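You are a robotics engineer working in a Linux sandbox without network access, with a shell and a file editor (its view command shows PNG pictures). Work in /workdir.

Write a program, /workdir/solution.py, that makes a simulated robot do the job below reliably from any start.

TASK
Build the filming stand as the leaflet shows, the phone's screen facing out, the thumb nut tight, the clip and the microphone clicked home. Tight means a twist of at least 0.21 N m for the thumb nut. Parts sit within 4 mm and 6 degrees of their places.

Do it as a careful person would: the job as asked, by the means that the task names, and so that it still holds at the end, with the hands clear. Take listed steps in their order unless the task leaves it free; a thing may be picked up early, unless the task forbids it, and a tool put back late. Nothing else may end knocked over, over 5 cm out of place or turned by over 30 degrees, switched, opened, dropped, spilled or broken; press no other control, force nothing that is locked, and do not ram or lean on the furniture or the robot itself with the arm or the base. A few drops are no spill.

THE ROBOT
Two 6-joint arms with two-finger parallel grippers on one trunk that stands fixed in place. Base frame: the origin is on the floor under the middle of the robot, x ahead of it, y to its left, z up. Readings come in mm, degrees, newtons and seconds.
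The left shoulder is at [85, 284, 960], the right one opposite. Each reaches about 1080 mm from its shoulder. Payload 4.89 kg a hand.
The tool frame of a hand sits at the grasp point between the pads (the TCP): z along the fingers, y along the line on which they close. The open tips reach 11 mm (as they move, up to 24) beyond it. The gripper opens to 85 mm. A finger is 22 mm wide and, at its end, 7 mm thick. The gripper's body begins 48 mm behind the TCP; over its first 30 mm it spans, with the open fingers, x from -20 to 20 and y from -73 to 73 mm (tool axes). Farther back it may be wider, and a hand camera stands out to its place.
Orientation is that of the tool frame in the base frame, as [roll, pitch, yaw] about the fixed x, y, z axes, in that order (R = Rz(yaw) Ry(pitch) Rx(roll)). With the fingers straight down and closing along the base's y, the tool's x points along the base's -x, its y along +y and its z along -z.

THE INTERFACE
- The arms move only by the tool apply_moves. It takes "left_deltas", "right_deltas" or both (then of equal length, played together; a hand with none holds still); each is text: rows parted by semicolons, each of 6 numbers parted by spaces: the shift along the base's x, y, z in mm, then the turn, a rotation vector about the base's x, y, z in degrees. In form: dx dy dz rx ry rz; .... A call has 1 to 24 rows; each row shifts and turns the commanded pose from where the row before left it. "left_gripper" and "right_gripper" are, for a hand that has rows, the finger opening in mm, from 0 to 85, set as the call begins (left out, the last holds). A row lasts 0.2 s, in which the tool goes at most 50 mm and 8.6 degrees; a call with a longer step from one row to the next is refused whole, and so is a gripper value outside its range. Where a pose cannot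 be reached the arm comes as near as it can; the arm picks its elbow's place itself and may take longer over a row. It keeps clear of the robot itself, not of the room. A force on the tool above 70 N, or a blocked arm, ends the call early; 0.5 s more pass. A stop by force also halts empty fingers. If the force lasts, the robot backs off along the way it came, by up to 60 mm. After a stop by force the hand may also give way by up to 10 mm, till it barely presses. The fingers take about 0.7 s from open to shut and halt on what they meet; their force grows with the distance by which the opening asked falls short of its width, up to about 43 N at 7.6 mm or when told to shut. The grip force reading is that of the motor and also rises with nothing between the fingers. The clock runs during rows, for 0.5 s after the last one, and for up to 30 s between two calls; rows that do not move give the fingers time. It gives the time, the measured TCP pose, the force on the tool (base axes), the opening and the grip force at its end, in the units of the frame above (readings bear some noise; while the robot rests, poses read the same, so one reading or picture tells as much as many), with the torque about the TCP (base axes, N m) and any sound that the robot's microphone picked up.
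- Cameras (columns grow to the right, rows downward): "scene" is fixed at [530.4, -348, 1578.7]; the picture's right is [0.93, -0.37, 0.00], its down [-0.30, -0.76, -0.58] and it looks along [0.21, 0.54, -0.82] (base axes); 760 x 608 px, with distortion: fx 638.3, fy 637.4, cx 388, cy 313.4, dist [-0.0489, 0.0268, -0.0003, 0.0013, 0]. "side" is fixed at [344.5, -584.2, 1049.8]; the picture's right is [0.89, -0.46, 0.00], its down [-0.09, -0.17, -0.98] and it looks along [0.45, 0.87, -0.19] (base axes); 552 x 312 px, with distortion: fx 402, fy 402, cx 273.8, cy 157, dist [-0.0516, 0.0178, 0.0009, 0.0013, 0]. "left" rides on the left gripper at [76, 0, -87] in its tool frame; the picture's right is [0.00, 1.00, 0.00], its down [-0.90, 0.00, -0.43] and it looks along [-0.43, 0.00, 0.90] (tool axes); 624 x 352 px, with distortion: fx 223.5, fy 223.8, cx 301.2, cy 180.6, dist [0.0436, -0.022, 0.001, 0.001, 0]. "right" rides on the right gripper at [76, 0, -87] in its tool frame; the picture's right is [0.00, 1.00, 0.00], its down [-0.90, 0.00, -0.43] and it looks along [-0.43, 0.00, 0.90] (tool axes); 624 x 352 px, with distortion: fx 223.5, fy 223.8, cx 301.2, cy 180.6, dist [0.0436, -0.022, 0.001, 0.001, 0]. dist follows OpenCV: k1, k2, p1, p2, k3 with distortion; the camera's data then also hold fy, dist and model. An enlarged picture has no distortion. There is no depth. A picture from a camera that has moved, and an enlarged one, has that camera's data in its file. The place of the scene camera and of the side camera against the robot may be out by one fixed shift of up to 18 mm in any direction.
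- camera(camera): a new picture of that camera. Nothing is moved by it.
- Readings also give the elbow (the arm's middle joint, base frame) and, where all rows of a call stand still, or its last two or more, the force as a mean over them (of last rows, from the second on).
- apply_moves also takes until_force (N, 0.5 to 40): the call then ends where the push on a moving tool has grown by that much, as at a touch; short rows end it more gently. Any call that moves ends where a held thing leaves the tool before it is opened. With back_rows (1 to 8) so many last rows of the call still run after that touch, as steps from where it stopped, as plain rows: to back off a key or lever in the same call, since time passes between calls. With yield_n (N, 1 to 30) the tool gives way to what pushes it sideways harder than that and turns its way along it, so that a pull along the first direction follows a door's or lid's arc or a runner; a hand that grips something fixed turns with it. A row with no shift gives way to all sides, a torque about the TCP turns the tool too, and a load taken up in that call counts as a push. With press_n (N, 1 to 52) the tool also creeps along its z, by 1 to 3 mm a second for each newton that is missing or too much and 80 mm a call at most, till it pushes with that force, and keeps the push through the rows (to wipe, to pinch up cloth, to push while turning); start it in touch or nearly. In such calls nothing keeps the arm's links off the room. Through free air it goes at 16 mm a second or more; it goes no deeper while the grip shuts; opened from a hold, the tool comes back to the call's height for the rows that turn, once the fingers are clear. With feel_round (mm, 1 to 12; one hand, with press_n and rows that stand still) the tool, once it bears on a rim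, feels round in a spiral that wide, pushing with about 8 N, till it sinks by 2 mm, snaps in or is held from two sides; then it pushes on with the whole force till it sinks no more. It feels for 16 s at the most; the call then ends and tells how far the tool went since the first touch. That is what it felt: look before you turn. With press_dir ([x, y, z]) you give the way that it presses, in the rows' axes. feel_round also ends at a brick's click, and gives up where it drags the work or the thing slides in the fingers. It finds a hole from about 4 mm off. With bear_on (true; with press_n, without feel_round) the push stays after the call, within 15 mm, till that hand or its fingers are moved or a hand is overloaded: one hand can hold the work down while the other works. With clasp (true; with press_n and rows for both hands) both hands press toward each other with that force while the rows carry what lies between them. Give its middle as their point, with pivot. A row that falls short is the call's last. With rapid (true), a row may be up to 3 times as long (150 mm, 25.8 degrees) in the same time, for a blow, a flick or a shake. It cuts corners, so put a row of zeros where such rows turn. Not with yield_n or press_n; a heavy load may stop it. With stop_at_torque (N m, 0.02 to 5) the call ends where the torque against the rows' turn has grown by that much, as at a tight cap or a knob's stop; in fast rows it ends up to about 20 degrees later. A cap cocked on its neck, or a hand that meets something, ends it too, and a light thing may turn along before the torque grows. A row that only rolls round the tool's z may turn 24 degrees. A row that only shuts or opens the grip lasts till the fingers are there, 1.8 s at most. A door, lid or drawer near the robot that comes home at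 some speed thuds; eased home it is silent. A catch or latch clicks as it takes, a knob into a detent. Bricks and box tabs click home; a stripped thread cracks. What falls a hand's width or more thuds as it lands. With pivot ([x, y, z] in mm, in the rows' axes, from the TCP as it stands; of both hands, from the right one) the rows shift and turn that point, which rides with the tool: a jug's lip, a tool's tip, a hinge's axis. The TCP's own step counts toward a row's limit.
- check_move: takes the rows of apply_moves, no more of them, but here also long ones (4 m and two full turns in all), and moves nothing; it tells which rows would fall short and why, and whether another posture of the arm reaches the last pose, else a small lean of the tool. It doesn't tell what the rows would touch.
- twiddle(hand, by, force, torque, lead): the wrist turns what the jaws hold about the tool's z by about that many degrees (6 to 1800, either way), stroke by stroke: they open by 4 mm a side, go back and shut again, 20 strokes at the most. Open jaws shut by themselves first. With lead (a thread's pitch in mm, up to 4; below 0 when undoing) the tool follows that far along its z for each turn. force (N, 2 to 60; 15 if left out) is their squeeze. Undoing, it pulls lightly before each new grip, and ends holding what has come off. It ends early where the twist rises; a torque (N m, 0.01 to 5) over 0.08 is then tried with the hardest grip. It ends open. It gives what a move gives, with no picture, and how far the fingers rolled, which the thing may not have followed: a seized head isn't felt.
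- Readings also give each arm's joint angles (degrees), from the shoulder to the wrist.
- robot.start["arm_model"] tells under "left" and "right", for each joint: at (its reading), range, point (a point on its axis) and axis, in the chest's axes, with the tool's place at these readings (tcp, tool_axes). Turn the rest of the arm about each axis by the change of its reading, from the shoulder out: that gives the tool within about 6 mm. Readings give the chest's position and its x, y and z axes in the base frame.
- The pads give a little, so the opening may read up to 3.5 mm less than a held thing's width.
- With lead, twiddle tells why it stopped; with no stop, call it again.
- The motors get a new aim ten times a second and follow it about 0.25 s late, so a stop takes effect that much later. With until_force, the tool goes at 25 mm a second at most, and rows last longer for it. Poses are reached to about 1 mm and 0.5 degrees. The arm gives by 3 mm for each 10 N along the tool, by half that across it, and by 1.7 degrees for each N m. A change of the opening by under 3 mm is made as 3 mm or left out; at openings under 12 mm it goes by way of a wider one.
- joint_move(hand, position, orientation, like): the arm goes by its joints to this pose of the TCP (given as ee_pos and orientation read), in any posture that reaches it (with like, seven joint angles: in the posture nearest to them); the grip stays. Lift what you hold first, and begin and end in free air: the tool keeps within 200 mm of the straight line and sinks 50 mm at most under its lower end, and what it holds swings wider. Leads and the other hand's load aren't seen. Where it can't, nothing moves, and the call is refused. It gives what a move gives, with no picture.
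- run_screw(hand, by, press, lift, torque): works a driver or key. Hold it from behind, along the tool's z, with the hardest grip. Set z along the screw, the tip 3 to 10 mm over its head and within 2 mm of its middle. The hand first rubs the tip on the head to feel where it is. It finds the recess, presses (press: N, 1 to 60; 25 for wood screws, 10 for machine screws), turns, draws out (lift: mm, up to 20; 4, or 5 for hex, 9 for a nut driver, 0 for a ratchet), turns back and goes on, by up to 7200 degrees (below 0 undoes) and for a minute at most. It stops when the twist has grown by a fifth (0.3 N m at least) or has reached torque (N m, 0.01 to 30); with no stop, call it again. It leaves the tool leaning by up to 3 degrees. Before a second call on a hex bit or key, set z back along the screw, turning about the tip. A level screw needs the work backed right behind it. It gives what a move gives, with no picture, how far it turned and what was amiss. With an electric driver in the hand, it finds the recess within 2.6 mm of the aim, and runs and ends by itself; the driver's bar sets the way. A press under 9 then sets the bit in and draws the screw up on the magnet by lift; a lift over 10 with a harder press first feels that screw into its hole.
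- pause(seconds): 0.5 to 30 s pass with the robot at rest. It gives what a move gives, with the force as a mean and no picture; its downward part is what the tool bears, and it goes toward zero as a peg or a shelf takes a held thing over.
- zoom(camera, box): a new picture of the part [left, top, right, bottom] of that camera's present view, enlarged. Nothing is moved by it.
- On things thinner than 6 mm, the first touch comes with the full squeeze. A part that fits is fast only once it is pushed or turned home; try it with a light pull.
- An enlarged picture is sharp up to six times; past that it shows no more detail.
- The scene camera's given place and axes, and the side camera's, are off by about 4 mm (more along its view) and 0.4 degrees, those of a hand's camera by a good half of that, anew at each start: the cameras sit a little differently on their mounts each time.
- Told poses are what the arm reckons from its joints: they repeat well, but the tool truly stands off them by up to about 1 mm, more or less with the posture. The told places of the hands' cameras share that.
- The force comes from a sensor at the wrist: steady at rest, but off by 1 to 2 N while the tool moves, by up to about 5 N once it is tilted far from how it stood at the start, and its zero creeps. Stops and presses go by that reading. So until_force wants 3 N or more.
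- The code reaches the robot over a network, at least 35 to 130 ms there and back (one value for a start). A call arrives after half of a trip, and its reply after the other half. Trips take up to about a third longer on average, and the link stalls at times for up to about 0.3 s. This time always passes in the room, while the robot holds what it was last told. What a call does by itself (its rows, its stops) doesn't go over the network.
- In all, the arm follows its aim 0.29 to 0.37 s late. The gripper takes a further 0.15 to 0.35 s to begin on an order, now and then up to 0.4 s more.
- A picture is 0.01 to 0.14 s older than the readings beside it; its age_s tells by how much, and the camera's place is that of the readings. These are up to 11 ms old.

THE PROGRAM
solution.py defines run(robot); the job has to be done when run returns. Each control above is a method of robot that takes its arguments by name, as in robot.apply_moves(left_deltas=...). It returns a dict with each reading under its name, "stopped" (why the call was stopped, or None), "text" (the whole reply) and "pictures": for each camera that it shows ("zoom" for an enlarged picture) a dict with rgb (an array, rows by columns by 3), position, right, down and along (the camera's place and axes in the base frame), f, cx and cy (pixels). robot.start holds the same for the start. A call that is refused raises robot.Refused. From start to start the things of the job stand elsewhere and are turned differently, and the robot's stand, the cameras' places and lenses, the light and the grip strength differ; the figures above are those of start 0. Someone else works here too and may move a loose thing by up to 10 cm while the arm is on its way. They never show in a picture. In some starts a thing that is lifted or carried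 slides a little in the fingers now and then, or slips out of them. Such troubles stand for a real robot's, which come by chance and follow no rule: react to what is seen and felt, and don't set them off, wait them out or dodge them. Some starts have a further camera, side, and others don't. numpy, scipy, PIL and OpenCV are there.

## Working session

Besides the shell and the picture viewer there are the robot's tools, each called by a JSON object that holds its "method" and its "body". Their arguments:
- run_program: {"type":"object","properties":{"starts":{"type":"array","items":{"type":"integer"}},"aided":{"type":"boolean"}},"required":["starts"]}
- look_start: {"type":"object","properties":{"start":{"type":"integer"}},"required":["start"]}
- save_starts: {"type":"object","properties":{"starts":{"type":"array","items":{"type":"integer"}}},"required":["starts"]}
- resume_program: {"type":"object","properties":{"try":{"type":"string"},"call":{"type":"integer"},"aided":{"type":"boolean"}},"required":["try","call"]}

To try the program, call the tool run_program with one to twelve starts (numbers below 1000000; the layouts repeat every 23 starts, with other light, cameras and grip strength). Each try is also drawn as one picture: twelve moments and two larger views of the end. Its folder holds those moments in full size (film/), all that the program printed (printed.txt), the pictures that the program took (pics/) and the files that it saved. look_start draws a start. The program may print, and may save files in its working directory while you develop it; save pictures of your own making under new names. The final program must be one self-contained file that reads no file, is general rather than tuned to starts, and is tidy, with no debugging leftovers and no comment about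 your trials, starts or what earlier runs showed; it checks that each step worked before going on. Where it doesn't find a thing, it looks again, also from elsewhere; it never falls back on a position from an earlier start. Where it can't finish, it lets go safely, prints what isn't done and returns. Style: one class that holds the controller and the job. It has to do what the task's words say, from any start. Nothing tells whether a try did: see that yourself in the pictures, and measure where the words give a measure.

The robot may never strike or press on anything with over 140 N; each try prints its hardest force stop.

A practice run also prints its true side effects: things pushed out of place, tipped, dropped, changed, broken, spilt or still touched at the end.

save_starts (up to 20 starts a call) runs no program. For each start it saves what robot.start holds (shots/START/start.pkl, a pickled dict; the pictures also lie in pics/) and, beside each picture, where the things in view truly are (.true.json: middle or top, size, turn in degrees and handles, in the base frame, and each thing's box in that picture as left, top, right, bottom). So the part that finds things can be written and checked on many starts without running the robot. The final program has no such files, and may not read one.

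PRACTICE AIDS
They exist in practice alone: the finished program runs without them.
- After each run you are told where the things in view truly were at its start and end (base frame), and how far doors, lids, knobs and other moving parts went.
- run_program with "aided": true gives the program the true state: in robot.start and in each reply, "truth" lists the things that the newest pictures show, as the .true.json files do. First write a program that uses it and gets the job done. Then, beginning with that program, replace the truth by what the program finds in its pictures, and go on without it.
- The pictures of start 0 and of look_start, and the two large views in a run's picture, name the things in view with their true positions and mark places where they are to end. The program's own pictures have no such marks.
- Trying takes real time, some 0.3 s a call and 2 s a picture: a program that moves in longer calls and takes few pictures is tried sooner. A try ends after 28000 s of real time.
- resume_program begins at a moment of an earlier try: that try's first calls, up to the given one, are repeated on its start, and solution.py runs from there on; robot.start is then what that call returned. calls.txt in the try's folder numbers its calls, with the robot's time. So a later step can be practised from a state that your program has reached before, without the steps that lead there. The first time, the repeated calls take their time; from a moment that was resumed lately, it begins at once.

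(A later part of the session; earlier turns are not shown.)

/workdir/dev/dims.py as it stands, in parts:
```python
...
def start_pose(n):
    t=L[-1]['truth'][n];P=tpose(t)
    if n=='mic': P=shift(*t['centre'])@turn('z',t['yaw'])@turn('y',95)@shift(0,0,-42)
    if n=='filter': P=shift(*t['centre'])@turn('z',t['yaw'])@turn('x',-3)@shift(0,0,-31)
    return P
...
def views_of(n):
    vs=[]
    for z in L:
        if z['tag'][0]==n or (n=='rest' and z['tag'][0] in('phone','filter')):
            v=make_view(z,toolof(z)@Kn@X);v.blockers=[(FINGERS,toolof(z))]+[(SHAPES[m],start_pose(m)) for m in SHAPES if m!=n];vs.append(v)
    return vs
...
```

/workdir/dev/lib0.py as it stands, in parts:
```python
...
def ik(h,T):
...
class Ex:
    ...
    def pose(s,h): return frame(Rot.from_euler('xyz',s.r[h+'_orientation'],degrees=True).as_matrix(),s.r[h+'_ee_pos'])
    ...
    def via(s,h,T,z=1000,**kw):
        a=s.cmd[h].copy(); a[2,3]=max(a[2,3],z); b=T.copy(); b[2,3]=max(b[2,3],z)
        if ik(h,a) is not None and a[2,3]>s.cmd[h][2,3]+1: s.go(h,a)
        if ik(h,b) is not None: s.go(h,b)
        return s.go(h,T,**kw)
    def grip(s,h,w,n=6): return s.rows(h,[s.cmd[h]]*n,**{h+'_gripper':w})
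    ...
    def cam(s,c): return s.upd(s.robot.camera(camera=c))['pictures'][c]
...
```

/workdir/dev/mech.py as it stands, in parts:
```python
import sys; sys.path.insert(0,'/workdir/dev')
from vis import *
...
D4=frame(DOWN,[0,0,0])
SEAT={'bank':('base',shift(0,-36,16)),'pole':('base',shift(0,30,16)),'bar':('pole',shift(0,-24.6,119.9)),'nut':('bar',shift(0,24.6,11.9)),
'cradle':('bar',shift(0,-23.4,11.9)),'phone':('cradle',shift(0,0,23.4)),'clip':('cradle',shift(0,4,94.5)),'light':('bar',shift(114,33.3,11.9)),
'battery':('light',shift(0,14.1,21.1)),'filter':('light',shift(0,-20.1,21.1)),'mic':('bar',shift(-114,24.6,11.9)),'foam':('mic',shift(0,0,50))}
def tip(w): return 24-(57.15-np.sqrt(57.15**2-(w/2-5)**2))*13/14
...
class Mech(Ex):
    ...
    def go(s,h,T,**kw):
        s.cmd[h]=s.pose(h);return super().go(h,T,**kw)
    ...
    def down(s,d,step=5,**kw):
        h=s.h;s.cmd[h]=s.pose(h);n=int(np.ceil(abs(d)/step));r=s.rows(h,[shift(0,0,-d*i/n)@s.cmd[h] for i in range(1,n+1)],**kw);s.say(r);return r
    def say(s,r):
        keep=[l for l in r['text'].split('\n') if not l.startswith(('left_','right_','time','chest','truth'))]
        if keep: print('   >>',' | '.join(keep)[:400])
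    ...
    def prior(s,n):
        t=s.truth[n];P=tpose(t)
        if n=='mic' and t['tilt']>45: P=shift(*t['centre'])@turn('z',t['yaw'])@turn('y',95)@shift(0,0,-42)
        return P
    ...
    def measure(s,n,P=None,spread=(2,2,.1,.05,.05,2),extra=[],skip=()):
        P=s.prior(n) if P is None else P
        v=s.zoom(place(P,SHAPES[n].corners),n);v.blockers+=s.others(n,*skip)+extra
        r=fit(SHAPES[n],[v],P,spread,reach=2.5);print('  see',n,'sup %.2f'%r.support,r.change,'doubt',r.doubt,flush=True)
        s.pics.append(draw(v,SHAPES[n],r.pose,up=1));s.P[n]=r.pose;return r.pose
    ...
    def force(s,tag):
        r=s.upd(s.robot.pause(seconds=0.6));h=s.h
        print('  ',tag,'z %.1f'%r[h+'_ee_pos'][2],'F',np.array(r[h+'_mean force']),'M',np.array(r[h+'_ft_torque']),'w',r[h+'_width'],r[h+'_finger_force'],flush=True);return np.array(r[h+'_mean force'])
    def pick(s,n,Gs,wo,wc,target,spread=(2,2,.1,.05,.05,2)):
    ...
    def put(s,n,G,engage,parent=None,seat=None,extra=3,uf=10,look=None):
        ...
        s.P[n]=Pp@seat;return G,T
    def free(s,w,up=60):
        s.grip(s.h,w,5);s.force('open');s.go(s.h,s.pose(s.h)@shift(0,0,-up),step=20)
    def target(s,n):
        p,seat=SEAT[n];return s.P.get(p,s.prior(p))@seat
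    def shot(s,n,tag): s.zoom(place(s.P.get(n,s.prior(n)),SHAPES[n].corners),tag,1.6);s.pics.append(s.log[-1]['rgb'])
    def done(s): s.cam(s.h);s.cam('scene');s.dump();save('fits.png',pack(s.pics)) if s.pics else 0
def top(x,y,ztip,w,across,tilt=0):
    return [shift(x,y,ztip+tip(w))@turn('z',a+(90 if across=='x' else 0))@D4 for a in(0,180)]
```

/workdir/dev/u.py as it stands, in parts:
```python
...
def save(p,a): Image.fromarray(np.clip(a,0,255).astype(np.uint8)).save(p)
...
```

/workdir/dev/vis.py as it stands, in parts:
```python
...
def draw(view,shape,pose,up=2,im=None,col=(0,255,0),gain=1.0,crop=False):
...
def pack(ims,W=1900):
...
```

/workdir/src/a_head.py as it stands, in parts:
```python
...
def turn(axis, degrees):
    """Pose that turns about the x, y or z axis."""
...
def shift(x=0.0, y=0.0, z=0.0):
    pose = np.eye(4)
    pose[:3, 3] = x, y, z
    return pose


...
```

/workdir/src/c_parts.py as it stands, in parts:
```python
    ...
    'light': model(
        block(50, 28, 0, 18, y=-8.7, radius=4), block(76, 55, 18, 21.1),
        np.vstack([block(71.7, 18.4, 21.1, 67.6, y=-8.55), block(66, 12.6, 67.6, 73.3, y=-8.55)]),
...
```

```bash
cd /workdir; python - <<'E'
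s=open('dev/mech.py').read()
s=s.replace("'chest','truth'","'chest','truth','right joints','stopped in row'")
s=s.replace("    def free(s","""    def press(s,T,fmax,n=25,step=1.0):
        for k in range(n):
            r=s.down(step);h=s.h;F=s.r[h+'_wrist_force'];print('    p %.1f F %s M %s'%(s.pose(h)[2,3]-T[2,3],np.array(F),np.array(s.r[h+'_ft_torque'])))
            if F[2]>fmax: break
    def free(s""")
open('dev/mech.py','w').write(s)
E
tail -1 runs/007_start2/calls.txt
cat > solution.py <<'E'
import sys; sys.path.insert(0,'/workdir/dev')
from mech import *
def run(robot):
    e=Mech(robot); h='right'
    try:
        e.down(-60,step=20); e.cam(h); e.cam('scene'); e.measure('bar',spread=(2,2,.1,.1,.1,2))
        G=e.pick('cradle',top(0,9.5,72,8,'y'),28,0,e.target('cradle')); e.put('cradle',G,16); e.free(25);e.cam('scene')
        G=e.pick('phone',top(31,0,45,8,'y')+top(-31,0,45,8,'y'),24,0,e.target('phone'),spread=(2,2,.2,3,.1,2)); e.put('phone',G,24); e.free(22);e.cam('scene')
        G=e.pick('clip',top(0,3,2.5,28,'x'),46,0,e.target('clip')); G,T=e.put('clip',G,14,uf=4); e.press(T,45); e.shot('clip','pressed'); e.down(-8); e.force('pull'); e.free(45);e.cam('scene')
    finally: e.done()
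E
```

```text
128 332.7 s camera
```

{"method": "resume_program", "body": {"try": "007_start2", "call": 128, "aided": true}}

```text
start 2: the program ran to its end; ended at 478 s after 121 calls; force stops 0; side effects: none; picture: runs/008_start2/film.png
truly, at the start (base frame, mm): filming stand base middle [606.0, -618.0, 775.0], turned -54.0 degrees; power bank middle [240.0, -689.0, 770.0], turned -164.0 degrees; stand pole middle [812.0, -227.0, 812.0], turned 75.0 degrees; cross bar middle [648.0, -419.0, 757.0], turned -46.0 degrees; phone cradle middle [523.0, -813.0, 794.0], turned -159.0 degrees; phone middle [398.0, -666.0, 781.0], turned -153.0 degrees; video light middle [762.0, -361.0, 777.0], turned -126.0 degrees; light battery middle [466.0, -531.0, 768.0], turned 144.0 degrees; warm filter middle [416.0, -700.0, 777.0], turned -153.0 degrees; foam windscreen middle [824.0, -476.0, 763.0], turned 179.0 degrees; thumb nut middle [309.0, -603.0, 748.0], turned -167.0 degrees; phone clip middle [678.0, -309.0, 748.0], turned 0.0 degrees; microphone middle [504.0, -445.0, 752.0], turned -85.0 degrees; door lever middle [609.0, 200.0, 1021.0], turned to -0.0 degrees (shut 0.0, open 40.0); cheese waffle middle [214.0, -796.0, 789.0]; green plate middle [318.0, -948.0, 749.0], turned -135.0 degrees
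truly, at the end (base frame, mm): filming stand base middle [606.0, -618.0, 775.0], turned -54.0 degrees; power bank middle [577.0, -638.0, 786.0], turned -54.0 degrees; stand pole middle [630.0, -600.0, 828.0], turned -54.0 degrees; cross bar middle [609.0, -615.0, 893.0], turned -55.0 degrees; phone cradle middle [590.0, -629.0, 942.0], turned -55.0 degrees; phone middle [591.0, -630.0, 947.0], turned -55.0 degrees; video light middle [762.0, -361.0, 777.0], turned -126.0 degrees; light battery middle [466.0, -531.0, 768.0], turned 144.0 degrees; warm filter middle [416.0, -700.0, 777.0], turned -153.0 degrees; foam windscreen middle [824.0, -476.0, 763.0], turned 179.0 degrees; thumb nut middle [629.0, -600.0, 897.0], turned -63.0 degrees; phone clip middle [593.0, -627.0, 991.0], turned -55.0 degrees; microphone middle [504.0, -445.0, 752.0], turned -85.0 degrees; door lever middle [609.0, 200.0, 1021.0], turned to -0.0 degrees (shut 0.0, open 40.0); slotted wooden rest middle [407.0, -684.0, 751.0], turned -153.0 degrees; leaflet middle [813.0, -822.0, 873.0], turned -134.0 degrees
truly, parts that move: door lever turns from 0 (shut) to 40 (open) degrees: -0 at the start, -0 to -0 on the way, -0 at the end
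as much as was asked; the 
   in z 997.1 F [-0.37 -0.17  0.91] M [ 0.05 -0.02  0.  ] w 8.0 37.5
   off seat [ 0.11  0.06 20.12]
   open z 997.1 F [-0.17 -0.36  0.52] M [0.06 0.   0.  ] w 22.4 0.1
PICK clip 416.4
  see clip sup 0.86 [-0.03 -0.59 -0.03 -0.    0.   -0.7 ] doubt [0.04 0.06 0.1  0.05 0.05 0.24]
   aligned 0 [-0.11 -0.31  0.29]
   down z 766.2 F [-0.6   0.05  0.51] M [ 0.02 -0.12  0.  ] w 46.4 0.0
   shut z 766.2 F [-0.61  0.05  0.58] M [-0.05 -0.07  0.  ] w 27.9 37.6
   lifted z 805.4 F [-0.22 -0.15 -0.21] M [ 0.02 -0.06 -0.01] w 27.9 37.8
   weight [-0.38  0.2   0.72]
   hover z 1033.8 F [-0.35 -0.25  0.44] M [ 0.   -0.07  0.  ] w 27.9 37.5
  held clip sup 0.85 [-0.27  0.03  0.81  0.07  0.69 -0.3 ] doubt [0.2  0.08 0.23 0.25 0.47 0.23]
  see cradle sup 0.59 [-1.33 -0.3   0.22  0.   -0.02 -1.45] doubt [0.07 0.08 0.16 0.08 0.08 0.05]
   aligned 0 [0.06 0.07 0.01]
   above z 1025.1 F [-0.07 -0.3   0.46] M [0.04 0.01 0.01] w 27.9 38.0
STOPPED stopped in row 4 (right hand): the force on the tool changed by as much as was asked; the 
   in z 1010.6 F [-0.48 -0.48  0.57] M [ 0.06 -0.03  0.  ] w 27.9 37.7
   off seat [-0.04 -0.13  2.11]
    p 2.0 F [-0.8 -0.3  2.4] M [ 0.01 -0.03 -0.01]
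    p 1.9 F [-0.7 -0.6  4.6] M [0.05 0.04 0.  ]
    p 1.9 F [-1.7 -0.2  6.9] M [ 0.04 -0.01 -0.01]
    p 1.8 F [-1.1 -0.5  9.3] M [0.03 0.08 0.  ]
    p 1.8 F [-1.4 -0.3 11. ] M [0.04 0.05 0.01]
    p 1.7 F [-1.9 -0.9 13. ] M [0.01 0.01 0.01]
    p 1.8 F [-1.9 -0.6 15.1] M [0.08 0.06 0.02]
    p 1.8 F [-2.5 -0.2 17.3] M [0.12 0.02 0.03]
    p 1.7 F [-2.5 -0.3 19.4] M [0.   0.01 0.02]
    p 1.6 F [-1.7 -0.2 21.4] M [ 0.07 -0.02  0.  ]
    p 1.5 F [-2.4 -0.7 23.4] M [ 0.08 -0.03  0.01]
    p 1.5 F [-2.4 -0.5 23.5] M [ 0.07 -0.06  0.01]
   >> heard: snap
    p 0.6 F [-3.  -0.4 26.1] M [0.04 0.15 0.03]
    p 0.6 F [-3.1 -0.4 26.3] M [0.05 0.14 0.02]
    p 0.6 F [-3.7 -0.4 30.5] M [0.08 0.2  0.02]
    p 0.6 F [-3.9 -0.5 30.3] M [0.08 0.18 0.02]
    p 0.5 F [-4.1  0.4 34.8] M [0.14 0.25 0.03]
    p 0.5 F [-4.5 -0.3 34.6] M [0.1  0.2  0.03]
    p 0.5 F [-4.4 -0.3 36.8] M [0.06 0.25 0.02]
    p 0.5 F [-5.1 -0.1 38.7] M [0.   0.2  0.03]
    p 0.4 F [-5.2 -0.3 40.5] M [0.01 0.23 0.02]
    p 0.4 F [-5.2  0.  42.9] M [-0.04  0.26  0.03]
    p 0.3 F [-5.1  0.3 44.8] M [-0.06  0.22  0.03]
    p -0.1 F [-5.7  0.  46.1] M [-0.04  0.22  0.03]
   pull z 1008.5 F [-3.86 -0.17 30.32] M [-0.17  0.15  0.02] w 27.9 37.8
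   open z 1008.9 F [-0.01  0.19  0.59] M [-0.05 -0.05  0.  ] w 45.2 0.0
```

```bash
cd /workdir; head -32 runs/008_start2/printed.txt | tr -s ' '; tail -1 runs/008_start2/calls.txt; python -c "
from PIL import Image
i=Image.open('runs/008_start2/fits.png'); print(i.size); i.resize((i.width*3//4,i.height*3//4),Image.LANCZOS).save('dev/v.png')"
```

```text
 see bar sup 0.68 [-0.09 1.22 -0.16 0.01 0.03 0.03] doubt [0.05 0.07 0.08 0.08 0.08 0.03]
PICK cradle 334.0
 see cradle sup 0.64 [-0.29 0.78 -0.06 0.06 0.01 -0.08] doubt [0.08 0.04 0.09 0.04 0.04 0.04]
 aligned 4 [ 0.19 0.34 -0.12]
 down z 835.8 F [-0.31 0.03 0.01] M [-0.01 -0.02 -0.01] w 27.9 0.0
 shut z 835.6 F [-0.28 0. -0.04] M [ 0.02 -0.06 0. ] w 8.4 37.6
 lifted z 876.5 F [-0.34 0.04 -0.44] M [ 0. -0.02 -0.01] w 8.4 37.7
 weight [ 0.03 -0.01 0.45]
 hover z 1011.8 F [-0.8 -0.11 -0.09] M [ 0.03 -0.09 0.01] w 8.4 38.0
 held cradle sup 0.66 [-0.37 -0.06 0.77 0.07 -0.31 -0.08] doubt [0.17 0.08 0.24 0.07 0.16 0.07]
 see bar sup 0.53 [-0.38 -0.04 -0.86 0.07 -0.19 -0.02] doubt [0.07 0.07 0.2 0.09 0.09 0.03]
 aligned 1 [ 0.24 0.1 -0.1 ]
 above z 1002.4 F [-0.31 -0.26 -0.24] M [ 0.07 -0.03 0.01] w 8.4 37.5
 in z 983.8 F [-1. -0.25 6.63] M [0.06 0.04 0.03] w 8.4 38.0
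 off seat [ 0.14 -0.1 0.2 ]
 open z 983.8 F [ 0.05 -0.39 0.7 ] M [ 0.04 -0.04 0.01] w 25.3 0.0
PICK phone 376.9
 see phone sup 0.44 [ 0.52 0.87 -0.26 0.37 -0. -0.24] doubt [0.26 0.45 0.19 0.96 0.1 0.04]
 aligned 3 [-0.04 -0.29 -0.24]
 down z 814.4 F [ 0.15 -0.32 0.41] M [0.06 0.02 0. ] w 25.3 0.1
 shut z 814.4 F [ 0.25 -0.38 0.44] M [0.07 0.03 0.04] w 8.0 37.6
 lifted z 854.5 F [ 0.25 -0.2 -2.27] M [ 0.04 0.1 -0.01] w 8.0 37.9
 weight [-0.1 -0.12 2.68]
 hover z 1015.9 F [ 0.05 -0.03 -1.6 ] M [-0.03 -0.04 0. ] w 8.0 37.9
 held phone sup 0.59 [-0.53 -0.29 -2.46 0.01 3.73 0.3 ] doubt [1.63 0.07 0.78 0.3 0.75 0.08]
 see cradle sup 0.46 [ 0.04 -0.33 0.32 -0.01 0.21 0.27] doubt [0.06 0.07 0.23 0.07 0.07 0.07]
 aligned 1 [-0.29 0.16 -0.18]
 above z 1003.8 F [-0.18 -0.25 -1.07] M [ 0. -0.05 0. ] w 8.0 37.6
STOPPED stopped in row 4 (right hand): the force on the tool changed by as much as was asked; the 
 in z 997.1 F [-0.37 -0.17 0.91] M [ 0.05 -0.02 0. ] w 8.0 37.5
 off seat [ 0.11 0.06 20.12]
 open z 997.1 F [-0.17 -0.36 0.52] M [0.06 0. 0. ] w 22.4 0.1
249 477.8 s camera
(1872, 1400)
```

View /workdir/dev/v.png

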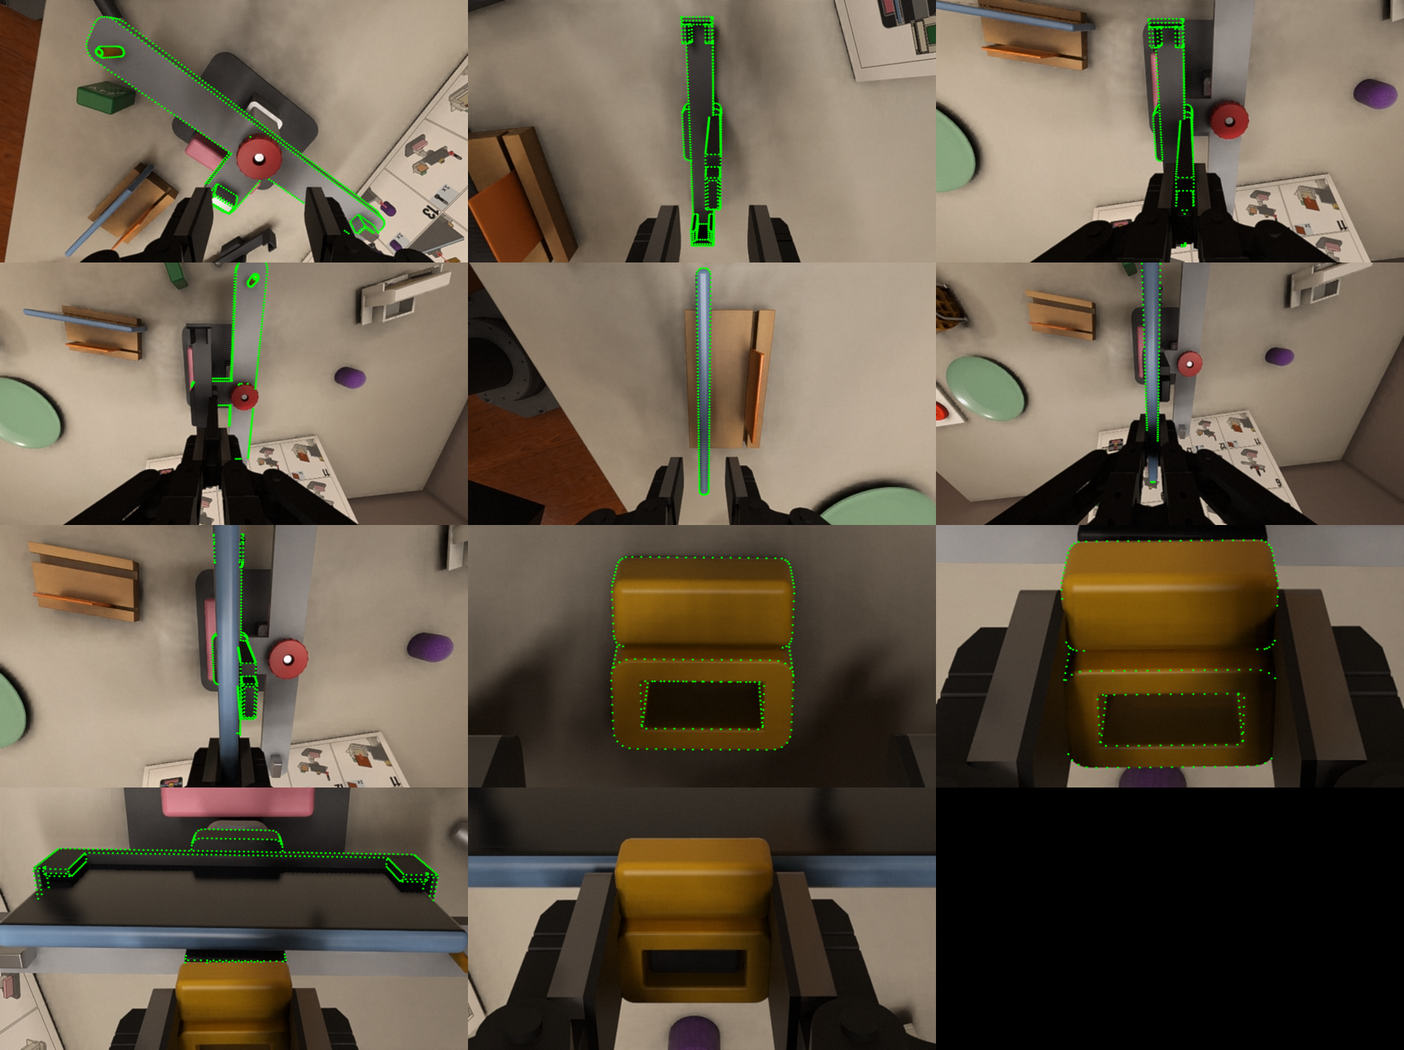

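```bash
cd /workdir; cat > solution.py <<'E'
import sys; sys.path.insert(0,'/workdir/dev')
from mech import *
def run(robot):
    e=Mech(robot); h='right'
    try:
        e.cam(h); e.cam('scene')
        G=e.pick('light',top(0,-8.55,50,18,'y'),40,0,e.target('light')); e.put('light',G,16); e.free(36);e.cam('scene')
        G=e.pick('battery',top(0,3,33,38,'x'),56,0,e.target('battery')); e.put('battery',G,23); e.free(54);e.cam('scene')
        G=e.pick('filter',top(0,0,47,3,'y'),20,0,e.target('filter'),spread=(2,2,.2,3,.1,2)); e.put('filter',G,52,extra=-7); e.free(18);e.cam('scene')
        Gs=[shift(0,0,42)@turn('y',-50)@shift(0,0,tip(18)-8)@turn('z',a)@D4 for a in(0,180)]
        P=e.prior('mic');T0=e.target('mic')
        best=None
        for yaw in range(0,360,15):
            for i,G in enumerate(Gs):
                T=T0@turn('z',yaw)@G
                if ik(h,P@G) is not None and ik(h,T) is not None and ik(h,shift(0,0,100)@T) is not None and (T[:3,2]@T0[:3,0])>0.6 and T[2,0]>0: print(yaw,i,ik(h,P@G),ik(h,T))
    finally: e.done()
E
```

```text
(no output)
```

{"method": "resume_program", "body": {"try": "008_start2", "call": 249, "aided": true}}

```text
start 2: the program ran to its end; ended at 614 s after 102 calls; force stops 0; side effects: none; picture: runs/009_start2/film.png
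truly, at the start (base frame, mm): filming stand base middle [606.0, -618.0, 775.0], turned -54.0 degrees; power bank middle [240.0, -689.0, 770.0], turned -164.0 degrees; stand pole middle [812.0, -227.0, 812.0], turned 75.0 degrees; cross bar middle [648.0, -419.0, 757.0], turned -46.0 degrees; phone cradle middle [523.0, -813.0, 794.0], turned -159.0 degrees; phone middle [398.0, -666.0, 781.0], turned -153.0 degrees; video light middle [762.0, -361.0, 777.0], turned -126.0 degrees; light battery middle [466.0, -531.0, 768.0], turned 144.0 degrees; warm filter middle [416.0, -700.0, 777.0], turned -153.0 degrees; foam windscreen middle [824.0, -476.0, 763.0], turned 179.0 degrees; thumb nut middle [309.0, -603.0, 748.0], turned -167.0 degrees; phone clip middle [678.0, -309.0, 748.0], turned 0.0 degrees; microphone middle [504.0, -445.0, 752.0], turned -85.0 degrees; door lever middle [609.0, 200.0, 1021.0], turned to -0.0 degrees (shut 0.0, open 40.0); cheese waffle middle [214.0, -796.0, 789.0]; green plate middle [318.0, -948.0, 749.0], turned -135.0 degrees
truly, at the end (base frame, mm): filming stand base middle [606.0, -618.0, 775.0], turned -54.0 degrees; power bank middle [577.0, -638.0, 786.0], turned -54.0 degrees; stand pole middle [629.0, -600.0, 828.0], turned -54.0 degrees; cross bar middle [609.0, -615.0, 893.0], turned -55.0 degrees; phone cradle middle [589.0, -628.0, 942.0], turned -55.0 degrees; phone middle [590.0, -629.0, 947.0], turned -55.0 degrees; video light middle [735.0, -604.0, 777.0], turned 174.0 degrees; light battery middle [725.0, -689.0, 750.0], turned 19.0 degrees; warm filter middle [635.0, -822.0, 741.0], turned -44.0 degrees; foam windscreen middle [824.0, -476.0, 763.0], turned 179.0 degrees; thumb nut middle [629.0, -600.0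, 897.0], turned -63.0 degrees; phone clip middle [592.0, -626.0, 991.0], turned -55.0 degrees; microphone middle [504.0, -445.0, 752.0], turned -85.0 degrees; leaflet middle [817.0, -827.0, 873.0], turned -135.0 degrees; door lever middle [609.0, 200.0, 1021.0], turned to -0.0 degrees (shut 0.0, open 40.0); slotted wooden rest middle [406.0, -681.0, 751.0], turned -155.0 degrees
truly, parts that move: door lever turns from 0 (shut) to 40 (open) degrees: -0 at the start, -0 to -0 on the way, -0 at the end
ol changed by as much as was asked; the 
   in z 977.7 F [ 0.11 -0.42  1.06] M [0.02 0.   0.  ] w 18.4 37.7
   off seat [-0.12 -0.4  14.49]
   open z 976.7 F [ 0.21 -0.39  0.79] M [0.04 0.04 0.  ] w 36.5 0.6
PICK battery 524.5
  see battery sup 0.88 [ 0.39  0.08 -0.03  0.03 -0.02 -0.52] doubt [0.05 0.05 0.09 0.05 0.05 0.28]
   aligned 4 [ 0.71  0.14 -0.15]
   down z 795.1 F [ 0.45 -0.19  0.03] M [0.02 0.08 0.  ] w 56.4 0.1
   shut z 795.2 F [ 0.49 -0.19  0.12] M [0.02 0.06 0.  ] w 38.0 37.4
   lifted z 835.9 F [ 0.16  0.01 -1.03] M [-0.04  0.01 -0.01] w 38.0 37.5
   weight [ 0.29 -0.2   1.06]
   hover z 1000.0 F [ 0.04 -0.14 -0.52] M [-0.02  0.02  0.  ] w 38.0 37.7
  held battery sup 0.94 [-1.25 -0.08  0.74 -0.05  0.55 -0.02] doubt [0.24 0.08 0.23 0.14 0.21 0.25]
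  see light sup 0.19 [-0.12 -0.52 -0.14  0.02 -0.02  0.04] doubt [0.08 0.08 0.21 0.09 0.09 0.15]
   aligned 0 [0.23 0.22 0.19]
   above z 991.7 F [-0.43 -0.45 -0.03] M [ 0.03 -0.08  0.  ] w 38.0 37.8
   in z 962.9 F [ 0.11 -0.01 -0.61] M [-0.03  0.04  0.01] w 38.0 37.4
   off seat [ 0.23  0.42 -2.61]
   open z 962.9 F [ 0.09 -0.03  0.17] M [0.04 0.04 0.01] w 54.0 0.0
PICK filter 567.6
  see filter sup 0.62 [ 1.22  1.35  0.02  2.14 -0.   -2.37] doubt [0.28 0.15 0.2  0.12 0.1  0.07]
   aligned 4 [-0.59 -0.25  0.51]
   down z 817.3 F [ 0.18 -0.5   0.59] M [0.08 0.   0.  ] w 19.9 0.1
   shut z 817.3 F [ 0.11 -0.24  0.4 ] M [ 0.06  0.04 -0.01] w 2.9 32.7
   lifted z 856.3 F [ 0.03 -0.11  0.  ] M [ 0.    0.01 -0.01] w 2.9 32.2
   weight [ 0.15 -0.39  0.59]
   hover z 1044.4 F [-0.14  0.09  0.02] M [-0.02  0.01  0.01] w 2.9 32.7
  held filter sup 0.94 [-0.28 -0.09  0.24 -0.05 -1.17 -0.12] doubt [1.21 0.1  1.79 0.08 1.01 0.13]
  see light sup 0.27 [-1.38 -1.25  0.05 -0.01  0.04 -0.22] doubt [0.09 0.11 0.28 0.09 0.09 0.11]
   aligned 1 [ 0.31 -0.02  0.03]
   above z 1035.6 F [-0.26  0.04  0.65] M [-0.04 -0.05  0.  ] w 2.9 32.7
   in z 988.1 F [-0.02  0.06  0.44] M [-0.02 -0.01  0.  ] w 2.9 32.2
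   off seat [0.11 0.08 7.53]
   open z 987.5 F [-0.2   0.22  0.54] M [-0.05 -0.03  0.01] w 18.1 0.0
0 1 [ -39.61   29.23  120.65  114.8    59.77 -144.37] [  -9.16   13.74  136.63  190.3   123.01 -146.91]
15 1 [ -39.61   29.23  120.65  114.8    59.77 -144.37] [ -16.16   12.01  142.3   201.87  107.67 -164.46]
330 1 [ -39.61   29.23  120.65  114.8    59.77 -144.37] [  -2.99   15.73  121.99  147.67  139.23 -103.02]
345 1 [ -39.61   29.23  120.65  114.8    59.77 -144.37] [  -4.89   14.77  129.98  171.79  133.78 -126.4 ]
```

```bash
cd /workdir; head -28 runs/009_start2/printed.txt | tr -s ' '; tail -1 runs/009_start2/calls.txt; python -c "
from PIL import Image
i=Image.open('runs/009_start2/fits.png'); print(i.size); i.resize((i.width*3//4,i.height*3//4),Image.LANCZOS).save('dev/v.png')"
```

```text
PICK light 477.8
 see light sup 0.53 [-0.23 0.83 -0.05 -0.01 -0.01 -0.4 ] doubt [0.05 0.06 0.09 0.05 0.05 0.08]
 aligned 4 [-0.28 0.18 -0.22]
 down z 813.5 F [ 0.24 -0.42 -0.17] M [0.05 0.03 0. ] w 40.1 0.1
 shut z 814.6 F [-0.3 -0.09 0.37] M [ 0.01 -0.02 0.01] w 18.4 37.4
 lifted z 853.1 F [ 0.14 -0.12 -1.26] M [ 0.04 0.02 -0.01] w 18.4 38.0
 weight [ 0.1 -0.3 1.09]
 hover z 989.6 F [-0.41 0.16 -0.16] M [-0.04 -0.08 0.01] w 18.4 37.7
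 held light sup 0.61 [ 1.26 -0.09 0.95 -0.08 -0.68 0.04] doubt [0.13 0.07 0.2 0.11 0.17 0.1 ]
 see bar sup 0.78 [-0.2 0.29 0.54 0.03 -0.01 0.48] doubt [0.07 0.07 0.24 0.1 0.1 0.07]
 aligned 4 [ 0.28 -0. -0.41]
 above z 981.9 F [-0.02 -0.06 -0.71] M [ 0.01 -0.01 0. ] w 18.4 37.8
STOPPED stopped in row 4 (right hand): the force on the tool changed by as much as was asked; the 
 in z 977.7 F [ 0.11 -0.42 1.06] M [0.02 0. 0. ] w 18.4 37.7
 off seat [-0.12 -0.4 14.49]
 open z 976.7 F [ 0.21 -0.39 0.79] M [0.04 0.04 0. ] w 36.5 0.6
PICK battery 524.5
 see battery sup 0.88 [ 0.39 0.08 -0.03 0.03 -0.02 -0.52] doubt [0.05 0.05 0.09 0.05 0.05 0.28]
 aligned 4 [ 0.71 0.14 -0.15]
 down z 795.1 F [ 0.45 -0.19 0.03] M [0.02 0.08 0. ] w 56.4 0.1
 shut z 795.2 F [ 0.49 -0.19 0.12] M [0.02 0.06 0. ] w 38.0 37.4
 lifted z 835.9 F [ 0.16 0.01 -1.03] M [-0.04 0.01 -0.01] w 38.0 37.5
 weight [ 0.29 -0.2 1.06]
 hover z 1000.0 F [ 0.04 -0.14 -0.52] M [-0.02 0.02 0. ] w 38.0 37.7
 held battery sup 0.94 [-1.25 -0.08 0.74 -0.05 0.55 -0.02] doubt [0.24 0.08 0.23 0.14 0.21 0.25]
 see light sup 0.19 [-0.12 -0.52 -0.14 0.02 -0.02 0.04] doubt [0.08 0.08 0.21 0.09 0.09 0.15]
 aligned 0 [0.23 0.22 0.19]
 above z 991.7 F [-0.43 -0.45 -0.03] M [ 0.03 -0.08 0. ] w 38.0 37.8
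351 613.6 s camera
(1872, 1050)
```

View /workdir/dev/v.png

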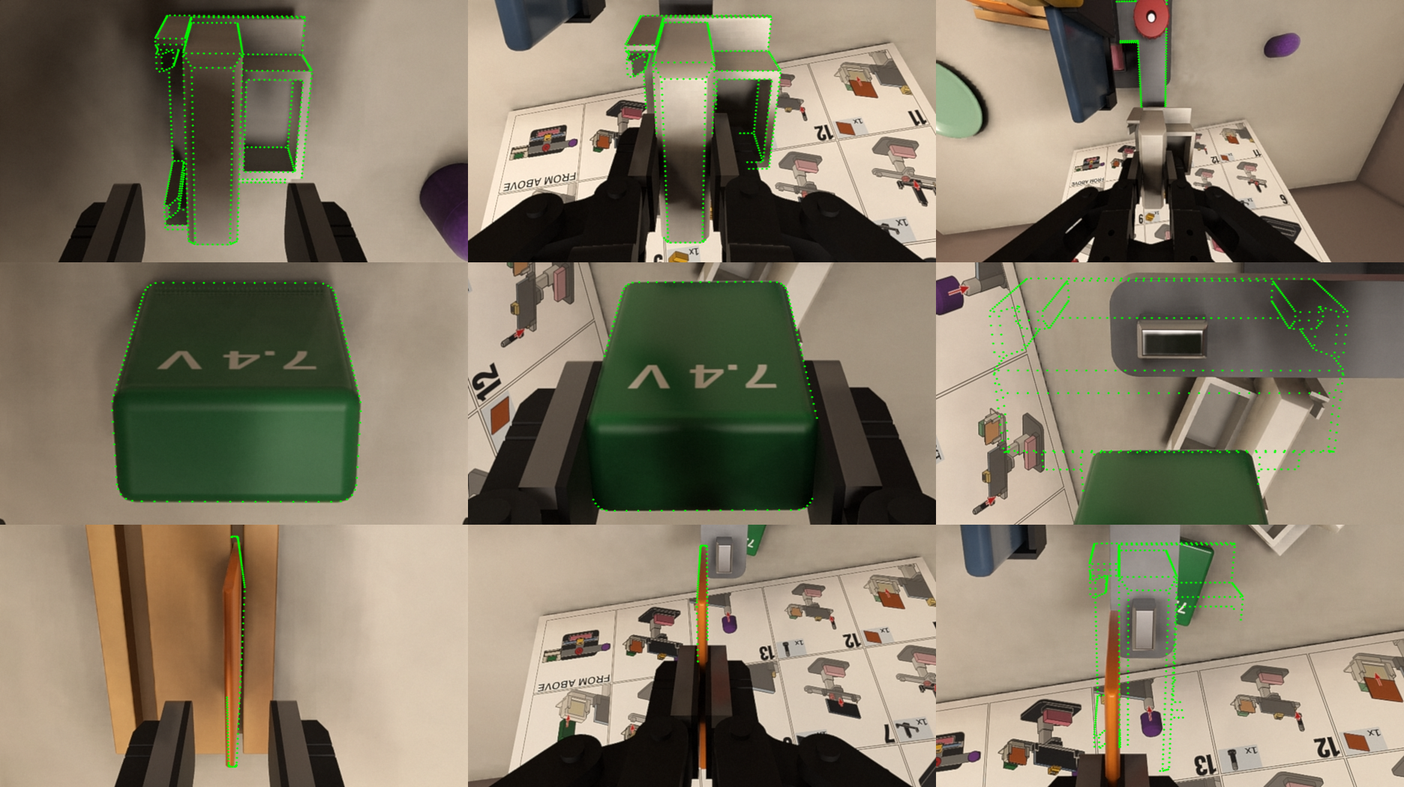

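```bash
cd /workdir; cat > dev/t1.py <<'E'
from dims import *
vs=views_of('light');P=fit(SHAPES['light'],vs,start_pose('light'),[2,2,.1,.01,.01,2]).pose
save('v.png',pack([draw(v,SHAPES['light'],P,up=1,crop=True) for v in vs[:8]],W=1500))
E
cd dev; python t1.py; python -c "
from PIL import Image
i=Image.open('leaf.png'); k=i.width/2268
a=i.crop([int(v*k) for v in (1780,1290,2220,1510)]).resize((1100,550),Image.LANCZOS); b=i.crop([int(v*k) for v in (1590,780,1740,980)]).resize((412,550),Image.LANCZOS)
v=Image.open('v.png');o=Image.new('RGB',(1512,550+v.height));o.paste(a,(0,0));o.paste(b,(1100,0));o.paste(v,(0,550));o.save('v.png')"
```

```text
(no output)
```

View /workdir/dev/v.png

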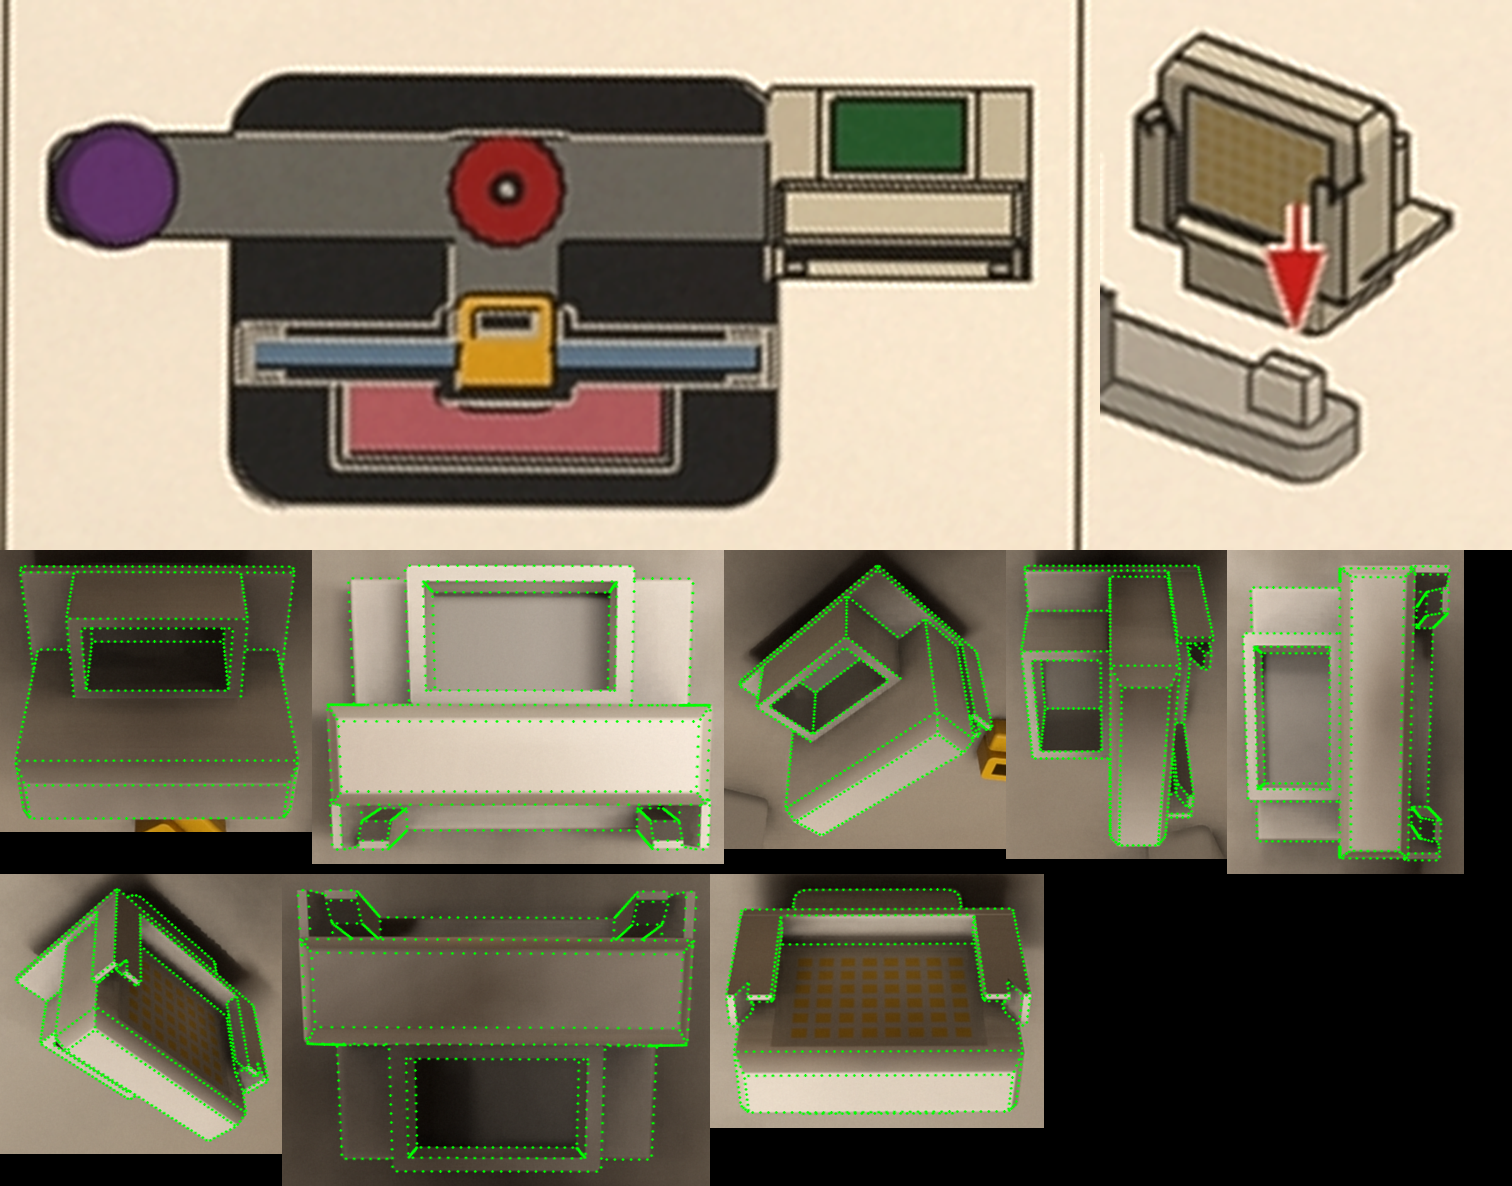

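```bash
cd /workdir; sed -i "s/shift(114,33.3,11.9)/shift(114,25.2,11.9)/" dev/mech.py; sed -i "s/block(50, 28, 0, 18, y=-8.7, radius=4)/block(50, 44, 0, 18, y=-0.7, radius=4)/" src/c_parts.py
cat > solution.py <<'E'
import sys; sys.path.insert(0,'/workdir/dev')
from mech import *
def run(robot):
    e=Mech(robot); h='right'
    try:
        e.cam(h); e.cam('scene')
        G=e.pick('light',top(0,-8.55,50,18,'y'),40,0,e.target('light')); G,T=e.put('light',G,16)
        if e.pose(h)[2,3]-T[2,3]>4: return
        e.free(36);e.cam('scene')
        G=e.pick('battery',top(0,3,33,38,'x'),56,0,e.target('battery')); G,T=e.put('battery',G,23)
        if e.pose(h)[2,3]-T[2,3]>4: return
        e.free(54);e.cam('scene')
        G=e.pick('filter',top(0,0,47,3,'y'),20,0,e.target('filter'),spread=(2,2,.2,3,.1,2)); G,T=e.put('filter',G,52,extra=-7)
        if e.pose(h)[2,3]-T[2,3]>10: return
        e.free(18);e.cam('scene')
        print('MIC at call', e.r['time'])
        G=shift(0,0,42)@turn('y',-50)@shift(0,0,tip(18)-8)@turn('z',180)@D4
        P=e.prior('mic');e.via(h,P@G@shift(0,0,-70),z=1060);e.grip(h,40,4);P=e.measure('mic',spread=(2,2,.3,.5,.5,2))
        e.go(h,P@G@shift(0,0,-70));e.go(h,P@G,step=15);e.force('down');e.grip(h,0,7);e.force('shut');e.down(-250,step=30);e.force('up')
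        G,T=e.put('mic',G,22,parent='bar',seat=shift(-114,24.6,11.9)@turn('z',-15),uf=4);e.shot('mic','on')
    finally: e.done()
E
```

```text
(no output)
```

{"method": "resume_program", "body": {"try": "008_start2", "call": 249, "aided": true}}

```text
start 2: the program ran to its end; ended at 654 s after 129 calls; force stops 3, the hardest at 93 N; side effects: none; picture: runs/010_start2/film.png
truly, at the start (base frame, mm): filming stand base middle [606.0, -618.0, 775.0], turned -54.0 degrees; power bank middle [240.0, -689.0, 770.0], turned -164.0 degrees; stand pole middle [812.0, -227.0, 812.0], turned 75.0 degrees; cross bar middle [648.0, -419.0, 757.0], turned -46.0 degrees; phone cradle middle [523.0, -813.0, 794.0], turned -159.0 degrees; phone middle [398.0, -666.0, 781.0], turned -153.0 degrees; video light middle [762.0, -361.0, 777.0], turned -126.0 degrees; light battery middle [466.0, -531.0, 768.0], turned 144.0 degrees; warm filter middle [416.0, -700.0, 777.0], turned -153.0 degrees; foam windscreen middle [824.0, -476.0, 763.0], turned 179.0 degrees; thumb nut middle [309.0, -603.0, 748.0], turned -167.0 degrees; phone clip middle [678.0, -309.0, 748.0], turned 0.0 degrees; microphone middle [504.0, -445.0, 752.0], turned -85.0 degrees; door lever middle [609.0, 200.0, 1021.0], turned to -0.0 degrees (shut 0.0, open 40.0); cheese waffle middle [214.0, -796.0, 789.0]; green plate middle [318.0, -948.0, 749.0], turned -135.0 degrees
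truly, at the end (base frame, mm): filming stand base middle [606.0, -618.0, 775.0], turned -54.0 degrees; power bank middle [577.0, -638.0, 786.0], turned -54.0 degrees; stand pole middle [630.0, -600.0, 828.0], turned -53.0 degrees; cross bar middle [610.0, -615.0, 893.0], turned -54.0 degrees; phone cradle middle [591.0, -629.0, 942.0], turned -55.0 degrees; phone middle [591.0, -629.0, 947.0], turned -55.0 degrees; video light middle [699.0, -692.0, 924.0], turned -54.0 degrees; light battery middle [709.0, -683.0, 938.0], turned -54.0 degrees; warm filter middle [681.0, -704.0, 940.0], turned -54.0 degrees; foam windscreen middle [824.0, -476.0, 763.0], turned 179.0 degrees; thumb nut middle [630.0, -601.0, 897.0], turned -62.0 degrees; phone clip middle [594.0, -627.0, 992.0], turned -55.0 degrees; microphone middle [504.0, -445.0, 752.0], turned -85.0 degrees; slotted wooden rest middle [407.0, -684.0, 751.0], turned -153.0 degrees; door lever middle [609.0, 200.0, 1021.0], turned to -0.0 degrees (shut 0.0, open 40.0); leaflet middle [813.0, -822.0, 873.0], turned -134.0 degrees
truly, parts that move: door lever turns from 0 (shut) to 40 (open) degrees: -0 at the start, -0 to -0 on the way, -0 at the end
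 [0.21 0.07 0.2  0.12 0.21 0.27]
  see light sup 0.56 [ 0.82 -0.17 -0.34  0.09 -0.08 -0.38] doubt [0.05 0.05 0.16 0.08 0.08 0.09]
   aligned 4 [-0.23 -0.16 -0.37]
   above z 990.3 F [ 0.46  0.02 -0.64] M [ 0.02  0.1  -0.01] w 38.0 37.1
   in z 964.1 F [ 1.18 -0.17  4.22] M [0.03 0.1  0.  ] w 38.0 37.8
   off seat [ 0.27 -0.26 -0.57]
   open z 964.2 F [ 0.27 -0.19  0.15] M [0.   0.03 0.01] w 54.0 0.0
PICK filter 570.4
  see filter sup 0.85 [-0.18  0.52 -0.01 -2.94 -0.01  0.02] doubt [0.19 0.09 0.2  0.08 0.1  0.07]
   aligned 4 [ 0.09 -0.17  0.16]
   down z 817.0 F [-0.3   0.23  0.29] M [-0.06 -0.06  0.  ] w 19.9 0.0
   shut z 816.9 F [-0.29  0.23  0.27] M [ 0.   -0.04  0.  ] w 2.9 32.9
   lifted z 857.1 F [0.33 0.14 0.1 ] M [ 0.04  0.06 -0.01] w 2.9 32.9
   weight [-0.63  0.09  0.19]
   hover z 1043.7 F [-0.32 -0.22  0.38] M [ 0.   -0.04  0.01] w 2.9 32.4
  held filter sup 0.84 [-1.97 -0.14 -0.47 -0.1   1.66 -0.05] doubt [1.25 0.1  1.79 0.08 1.09 0.13]
  see light sup 0.57 [ 0.57 -0.17 -0.06 -0.01 -0.06  0.34] doubt [0.06 0.06 0.24 0.08 0.08 0.08]
   aligned 4 [0.82 0.68 0.63]
   above z 1034.4 F [-0.15  0.15  0.14] M [-0.03 -0.01  0.  ] w 2.9 32.9
   in z 986.1 F [ 0.55 -0.26  0.41] M [0.05 0.05 0.01] w 2.9 32.3
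   off seat [0.32 0.68 7.33]
   open z 986.1 F [ 0.59 -0.35  0.54] M [0.03 0.09 0.01] w 18.1 0.1
MIC at call 619.5
STOPPED stopped in row 6 (right hand): the force on the tool passed its limit at 87 N (the reading
  see mic sup 0.67 [ 0.42 -0.33 -0.47 -0.53 -0.03  0.16] doubt [0.04 0.25 0.25 0.18 0.49 0.09]
STOPPED stopped in row 3 (right hand): the force on the tool passed its limit at 93 N (the reading
STOPPED stopped in row 7 (right hand): the force on the tool passed its limit at 93 N (the reading
   down z 875.4 F [-1.08 -0.54  2.04] M [-0.21 -0.03 -0.07] w 40.1 0.0
   shut z 875.4 F [-0.72 -0.25  1.85] M [-0.22 -0.03 -0.06] w 0.0 30.8
   >> stops so far: 3, the hardest at 93 N
   up z 1125.6 F [-0.78 -0.21  1.76] M [-0.22 -0.04 -0.07] w 0.0 30.5
   hover z 974.1 F [-0.03  1.54  1.22] M [ 0.06  0.07 -0.02] w 0.0 31.1
  held mic sup 0.22 [ 1.47  0.55 -2.39  0.1   0.58  0.59] doubt [0.29 0.1  0.42 0.27 0.37 0.27]
  see bar sup 0.77 [ 1.23 -0.09  0.23  0.12  0.03  0.04] doubt [0.1  0.14 0.24 0.1  0.1  0.04]
   aligned 1 [ 0.19 -0.15 -0.55]
   above z 962.6 F [0.81 1.48 1.05] M [ 0.    0.15 -0.14] w 0.0 30.7
   >> stops so far: 3, the hardest at 93 N
   in z 934.9 F [0.37 1.7  1.02] M [ 0.02  0.07 -0.06] w 0.0 30.5
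   off seat [ 0.29 -0.05 -3.15]
```

```bash
cd /workdir; grep -v -e "down z" -e "shut z" -e lifted -e hover -e above -e aligned runs/010_start2/printed.txt | head -24| tr -s ' '; tail -1 runs/010_start2/calls.txt; python -c "
from PIL import Image
i=Image.open('runs/010_start2/fits.png'); print(i.size); i.resize((i.width*2//3,i.height*2//3),Image.LANCZOS).save('dev/v.png')"
```

```text
PICK light 477.8
 see light sup 0.54 [-0.06 1.01 -0.04 -0.01 -0.01 -0.38] doubt [0.05 0.05 0.09 0.05 0.05 0.09]
 weight [ 0.34 -0.08 0.64]
 held light sup 0.61 [ 0.79 -0.14 0.04 -0.23 -0.74 0.03] doubt [0.13 0.07 0.19 0.11 0.17 0.1 ]
 see bar sup 0.79 [-0.52 -0.02 -0.01 0.05 0.04 0.66] doubt [0.07 0.08 0.24 0.1 0.1 0.08]
 in z 960.8 F [ 1.11 -0.33 3.51] M [ 0.09 -0.06 -0.02] w 18.4 37.4
 off seat [ 0.41 -0.04 -0.85]
 open z 960.9 F [0.16 0.13 0.13] M [-0.03 0.03 0. ] w 36.5 0.2
PICK battery 521.2
 see battery sup 0.91 [ 0.1 0.26 -0.04 0.02 -0.02 -0.35] doubt [0.05 0.05 0.09 0.05 0.05 0.27]
 weight [-0.09 0.13 0.9 ]
 held battery sup 0.80 [-1.16 -0.01 0.76 0.05 0.85 -0.16] doubt [0.21 0.07 0.2 0.12 0.21 0.27]
 see light sup 0.56 [ 0.82 -0.17 -0.34 0.09 -0.08 -0.38] doubt [0.05 0.05 0.16 0.08 0.08 0.09]
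 in z 964.1 F [ 1.18 -0.17 4.22] M [0.03 0.1 0. ] w 38.0 37.8
 off seat [ 0.27 -0.26 -0.57]
 open z 964.2 F [ 0.27 -0.19 0.15] M [0. 0.03 0.01] w 54.0 0.0
PICK filter 570.4
 see filter sup 0.85 [-0.18 0.52 -0.01 -2.94 -0.01 0.02] doubt [0.19 0.09 0.2 0.08 0.1 0.07]
 weight [-0.63 0.09 0.19]
 held filter sup 0.84 [-1.97 -0.14 -0.47 -0.1 1.66 -0.05] doubt [1.25 0.1 1.79 0.08 1.09 0.13]
 see light sup 0.57 [ 0.57 -0.17 -0.06 -0.01 -0.06 0.34] doubt [0.06 0.06 0.24 0.08 0.08 0.08]
 in z 986.1 F [ 0.55 -0.26 0.41] M [0.05 0.05 0.01] w 2.9 32.3
 off seat [0.32 0.68 7.33]
 open z 986.1 F [ 0.59 -0.35 0.54] M [0.03 0.09 0.01] w 18.1 0.1
378 654.3 s camera
(1872, 1750)
```

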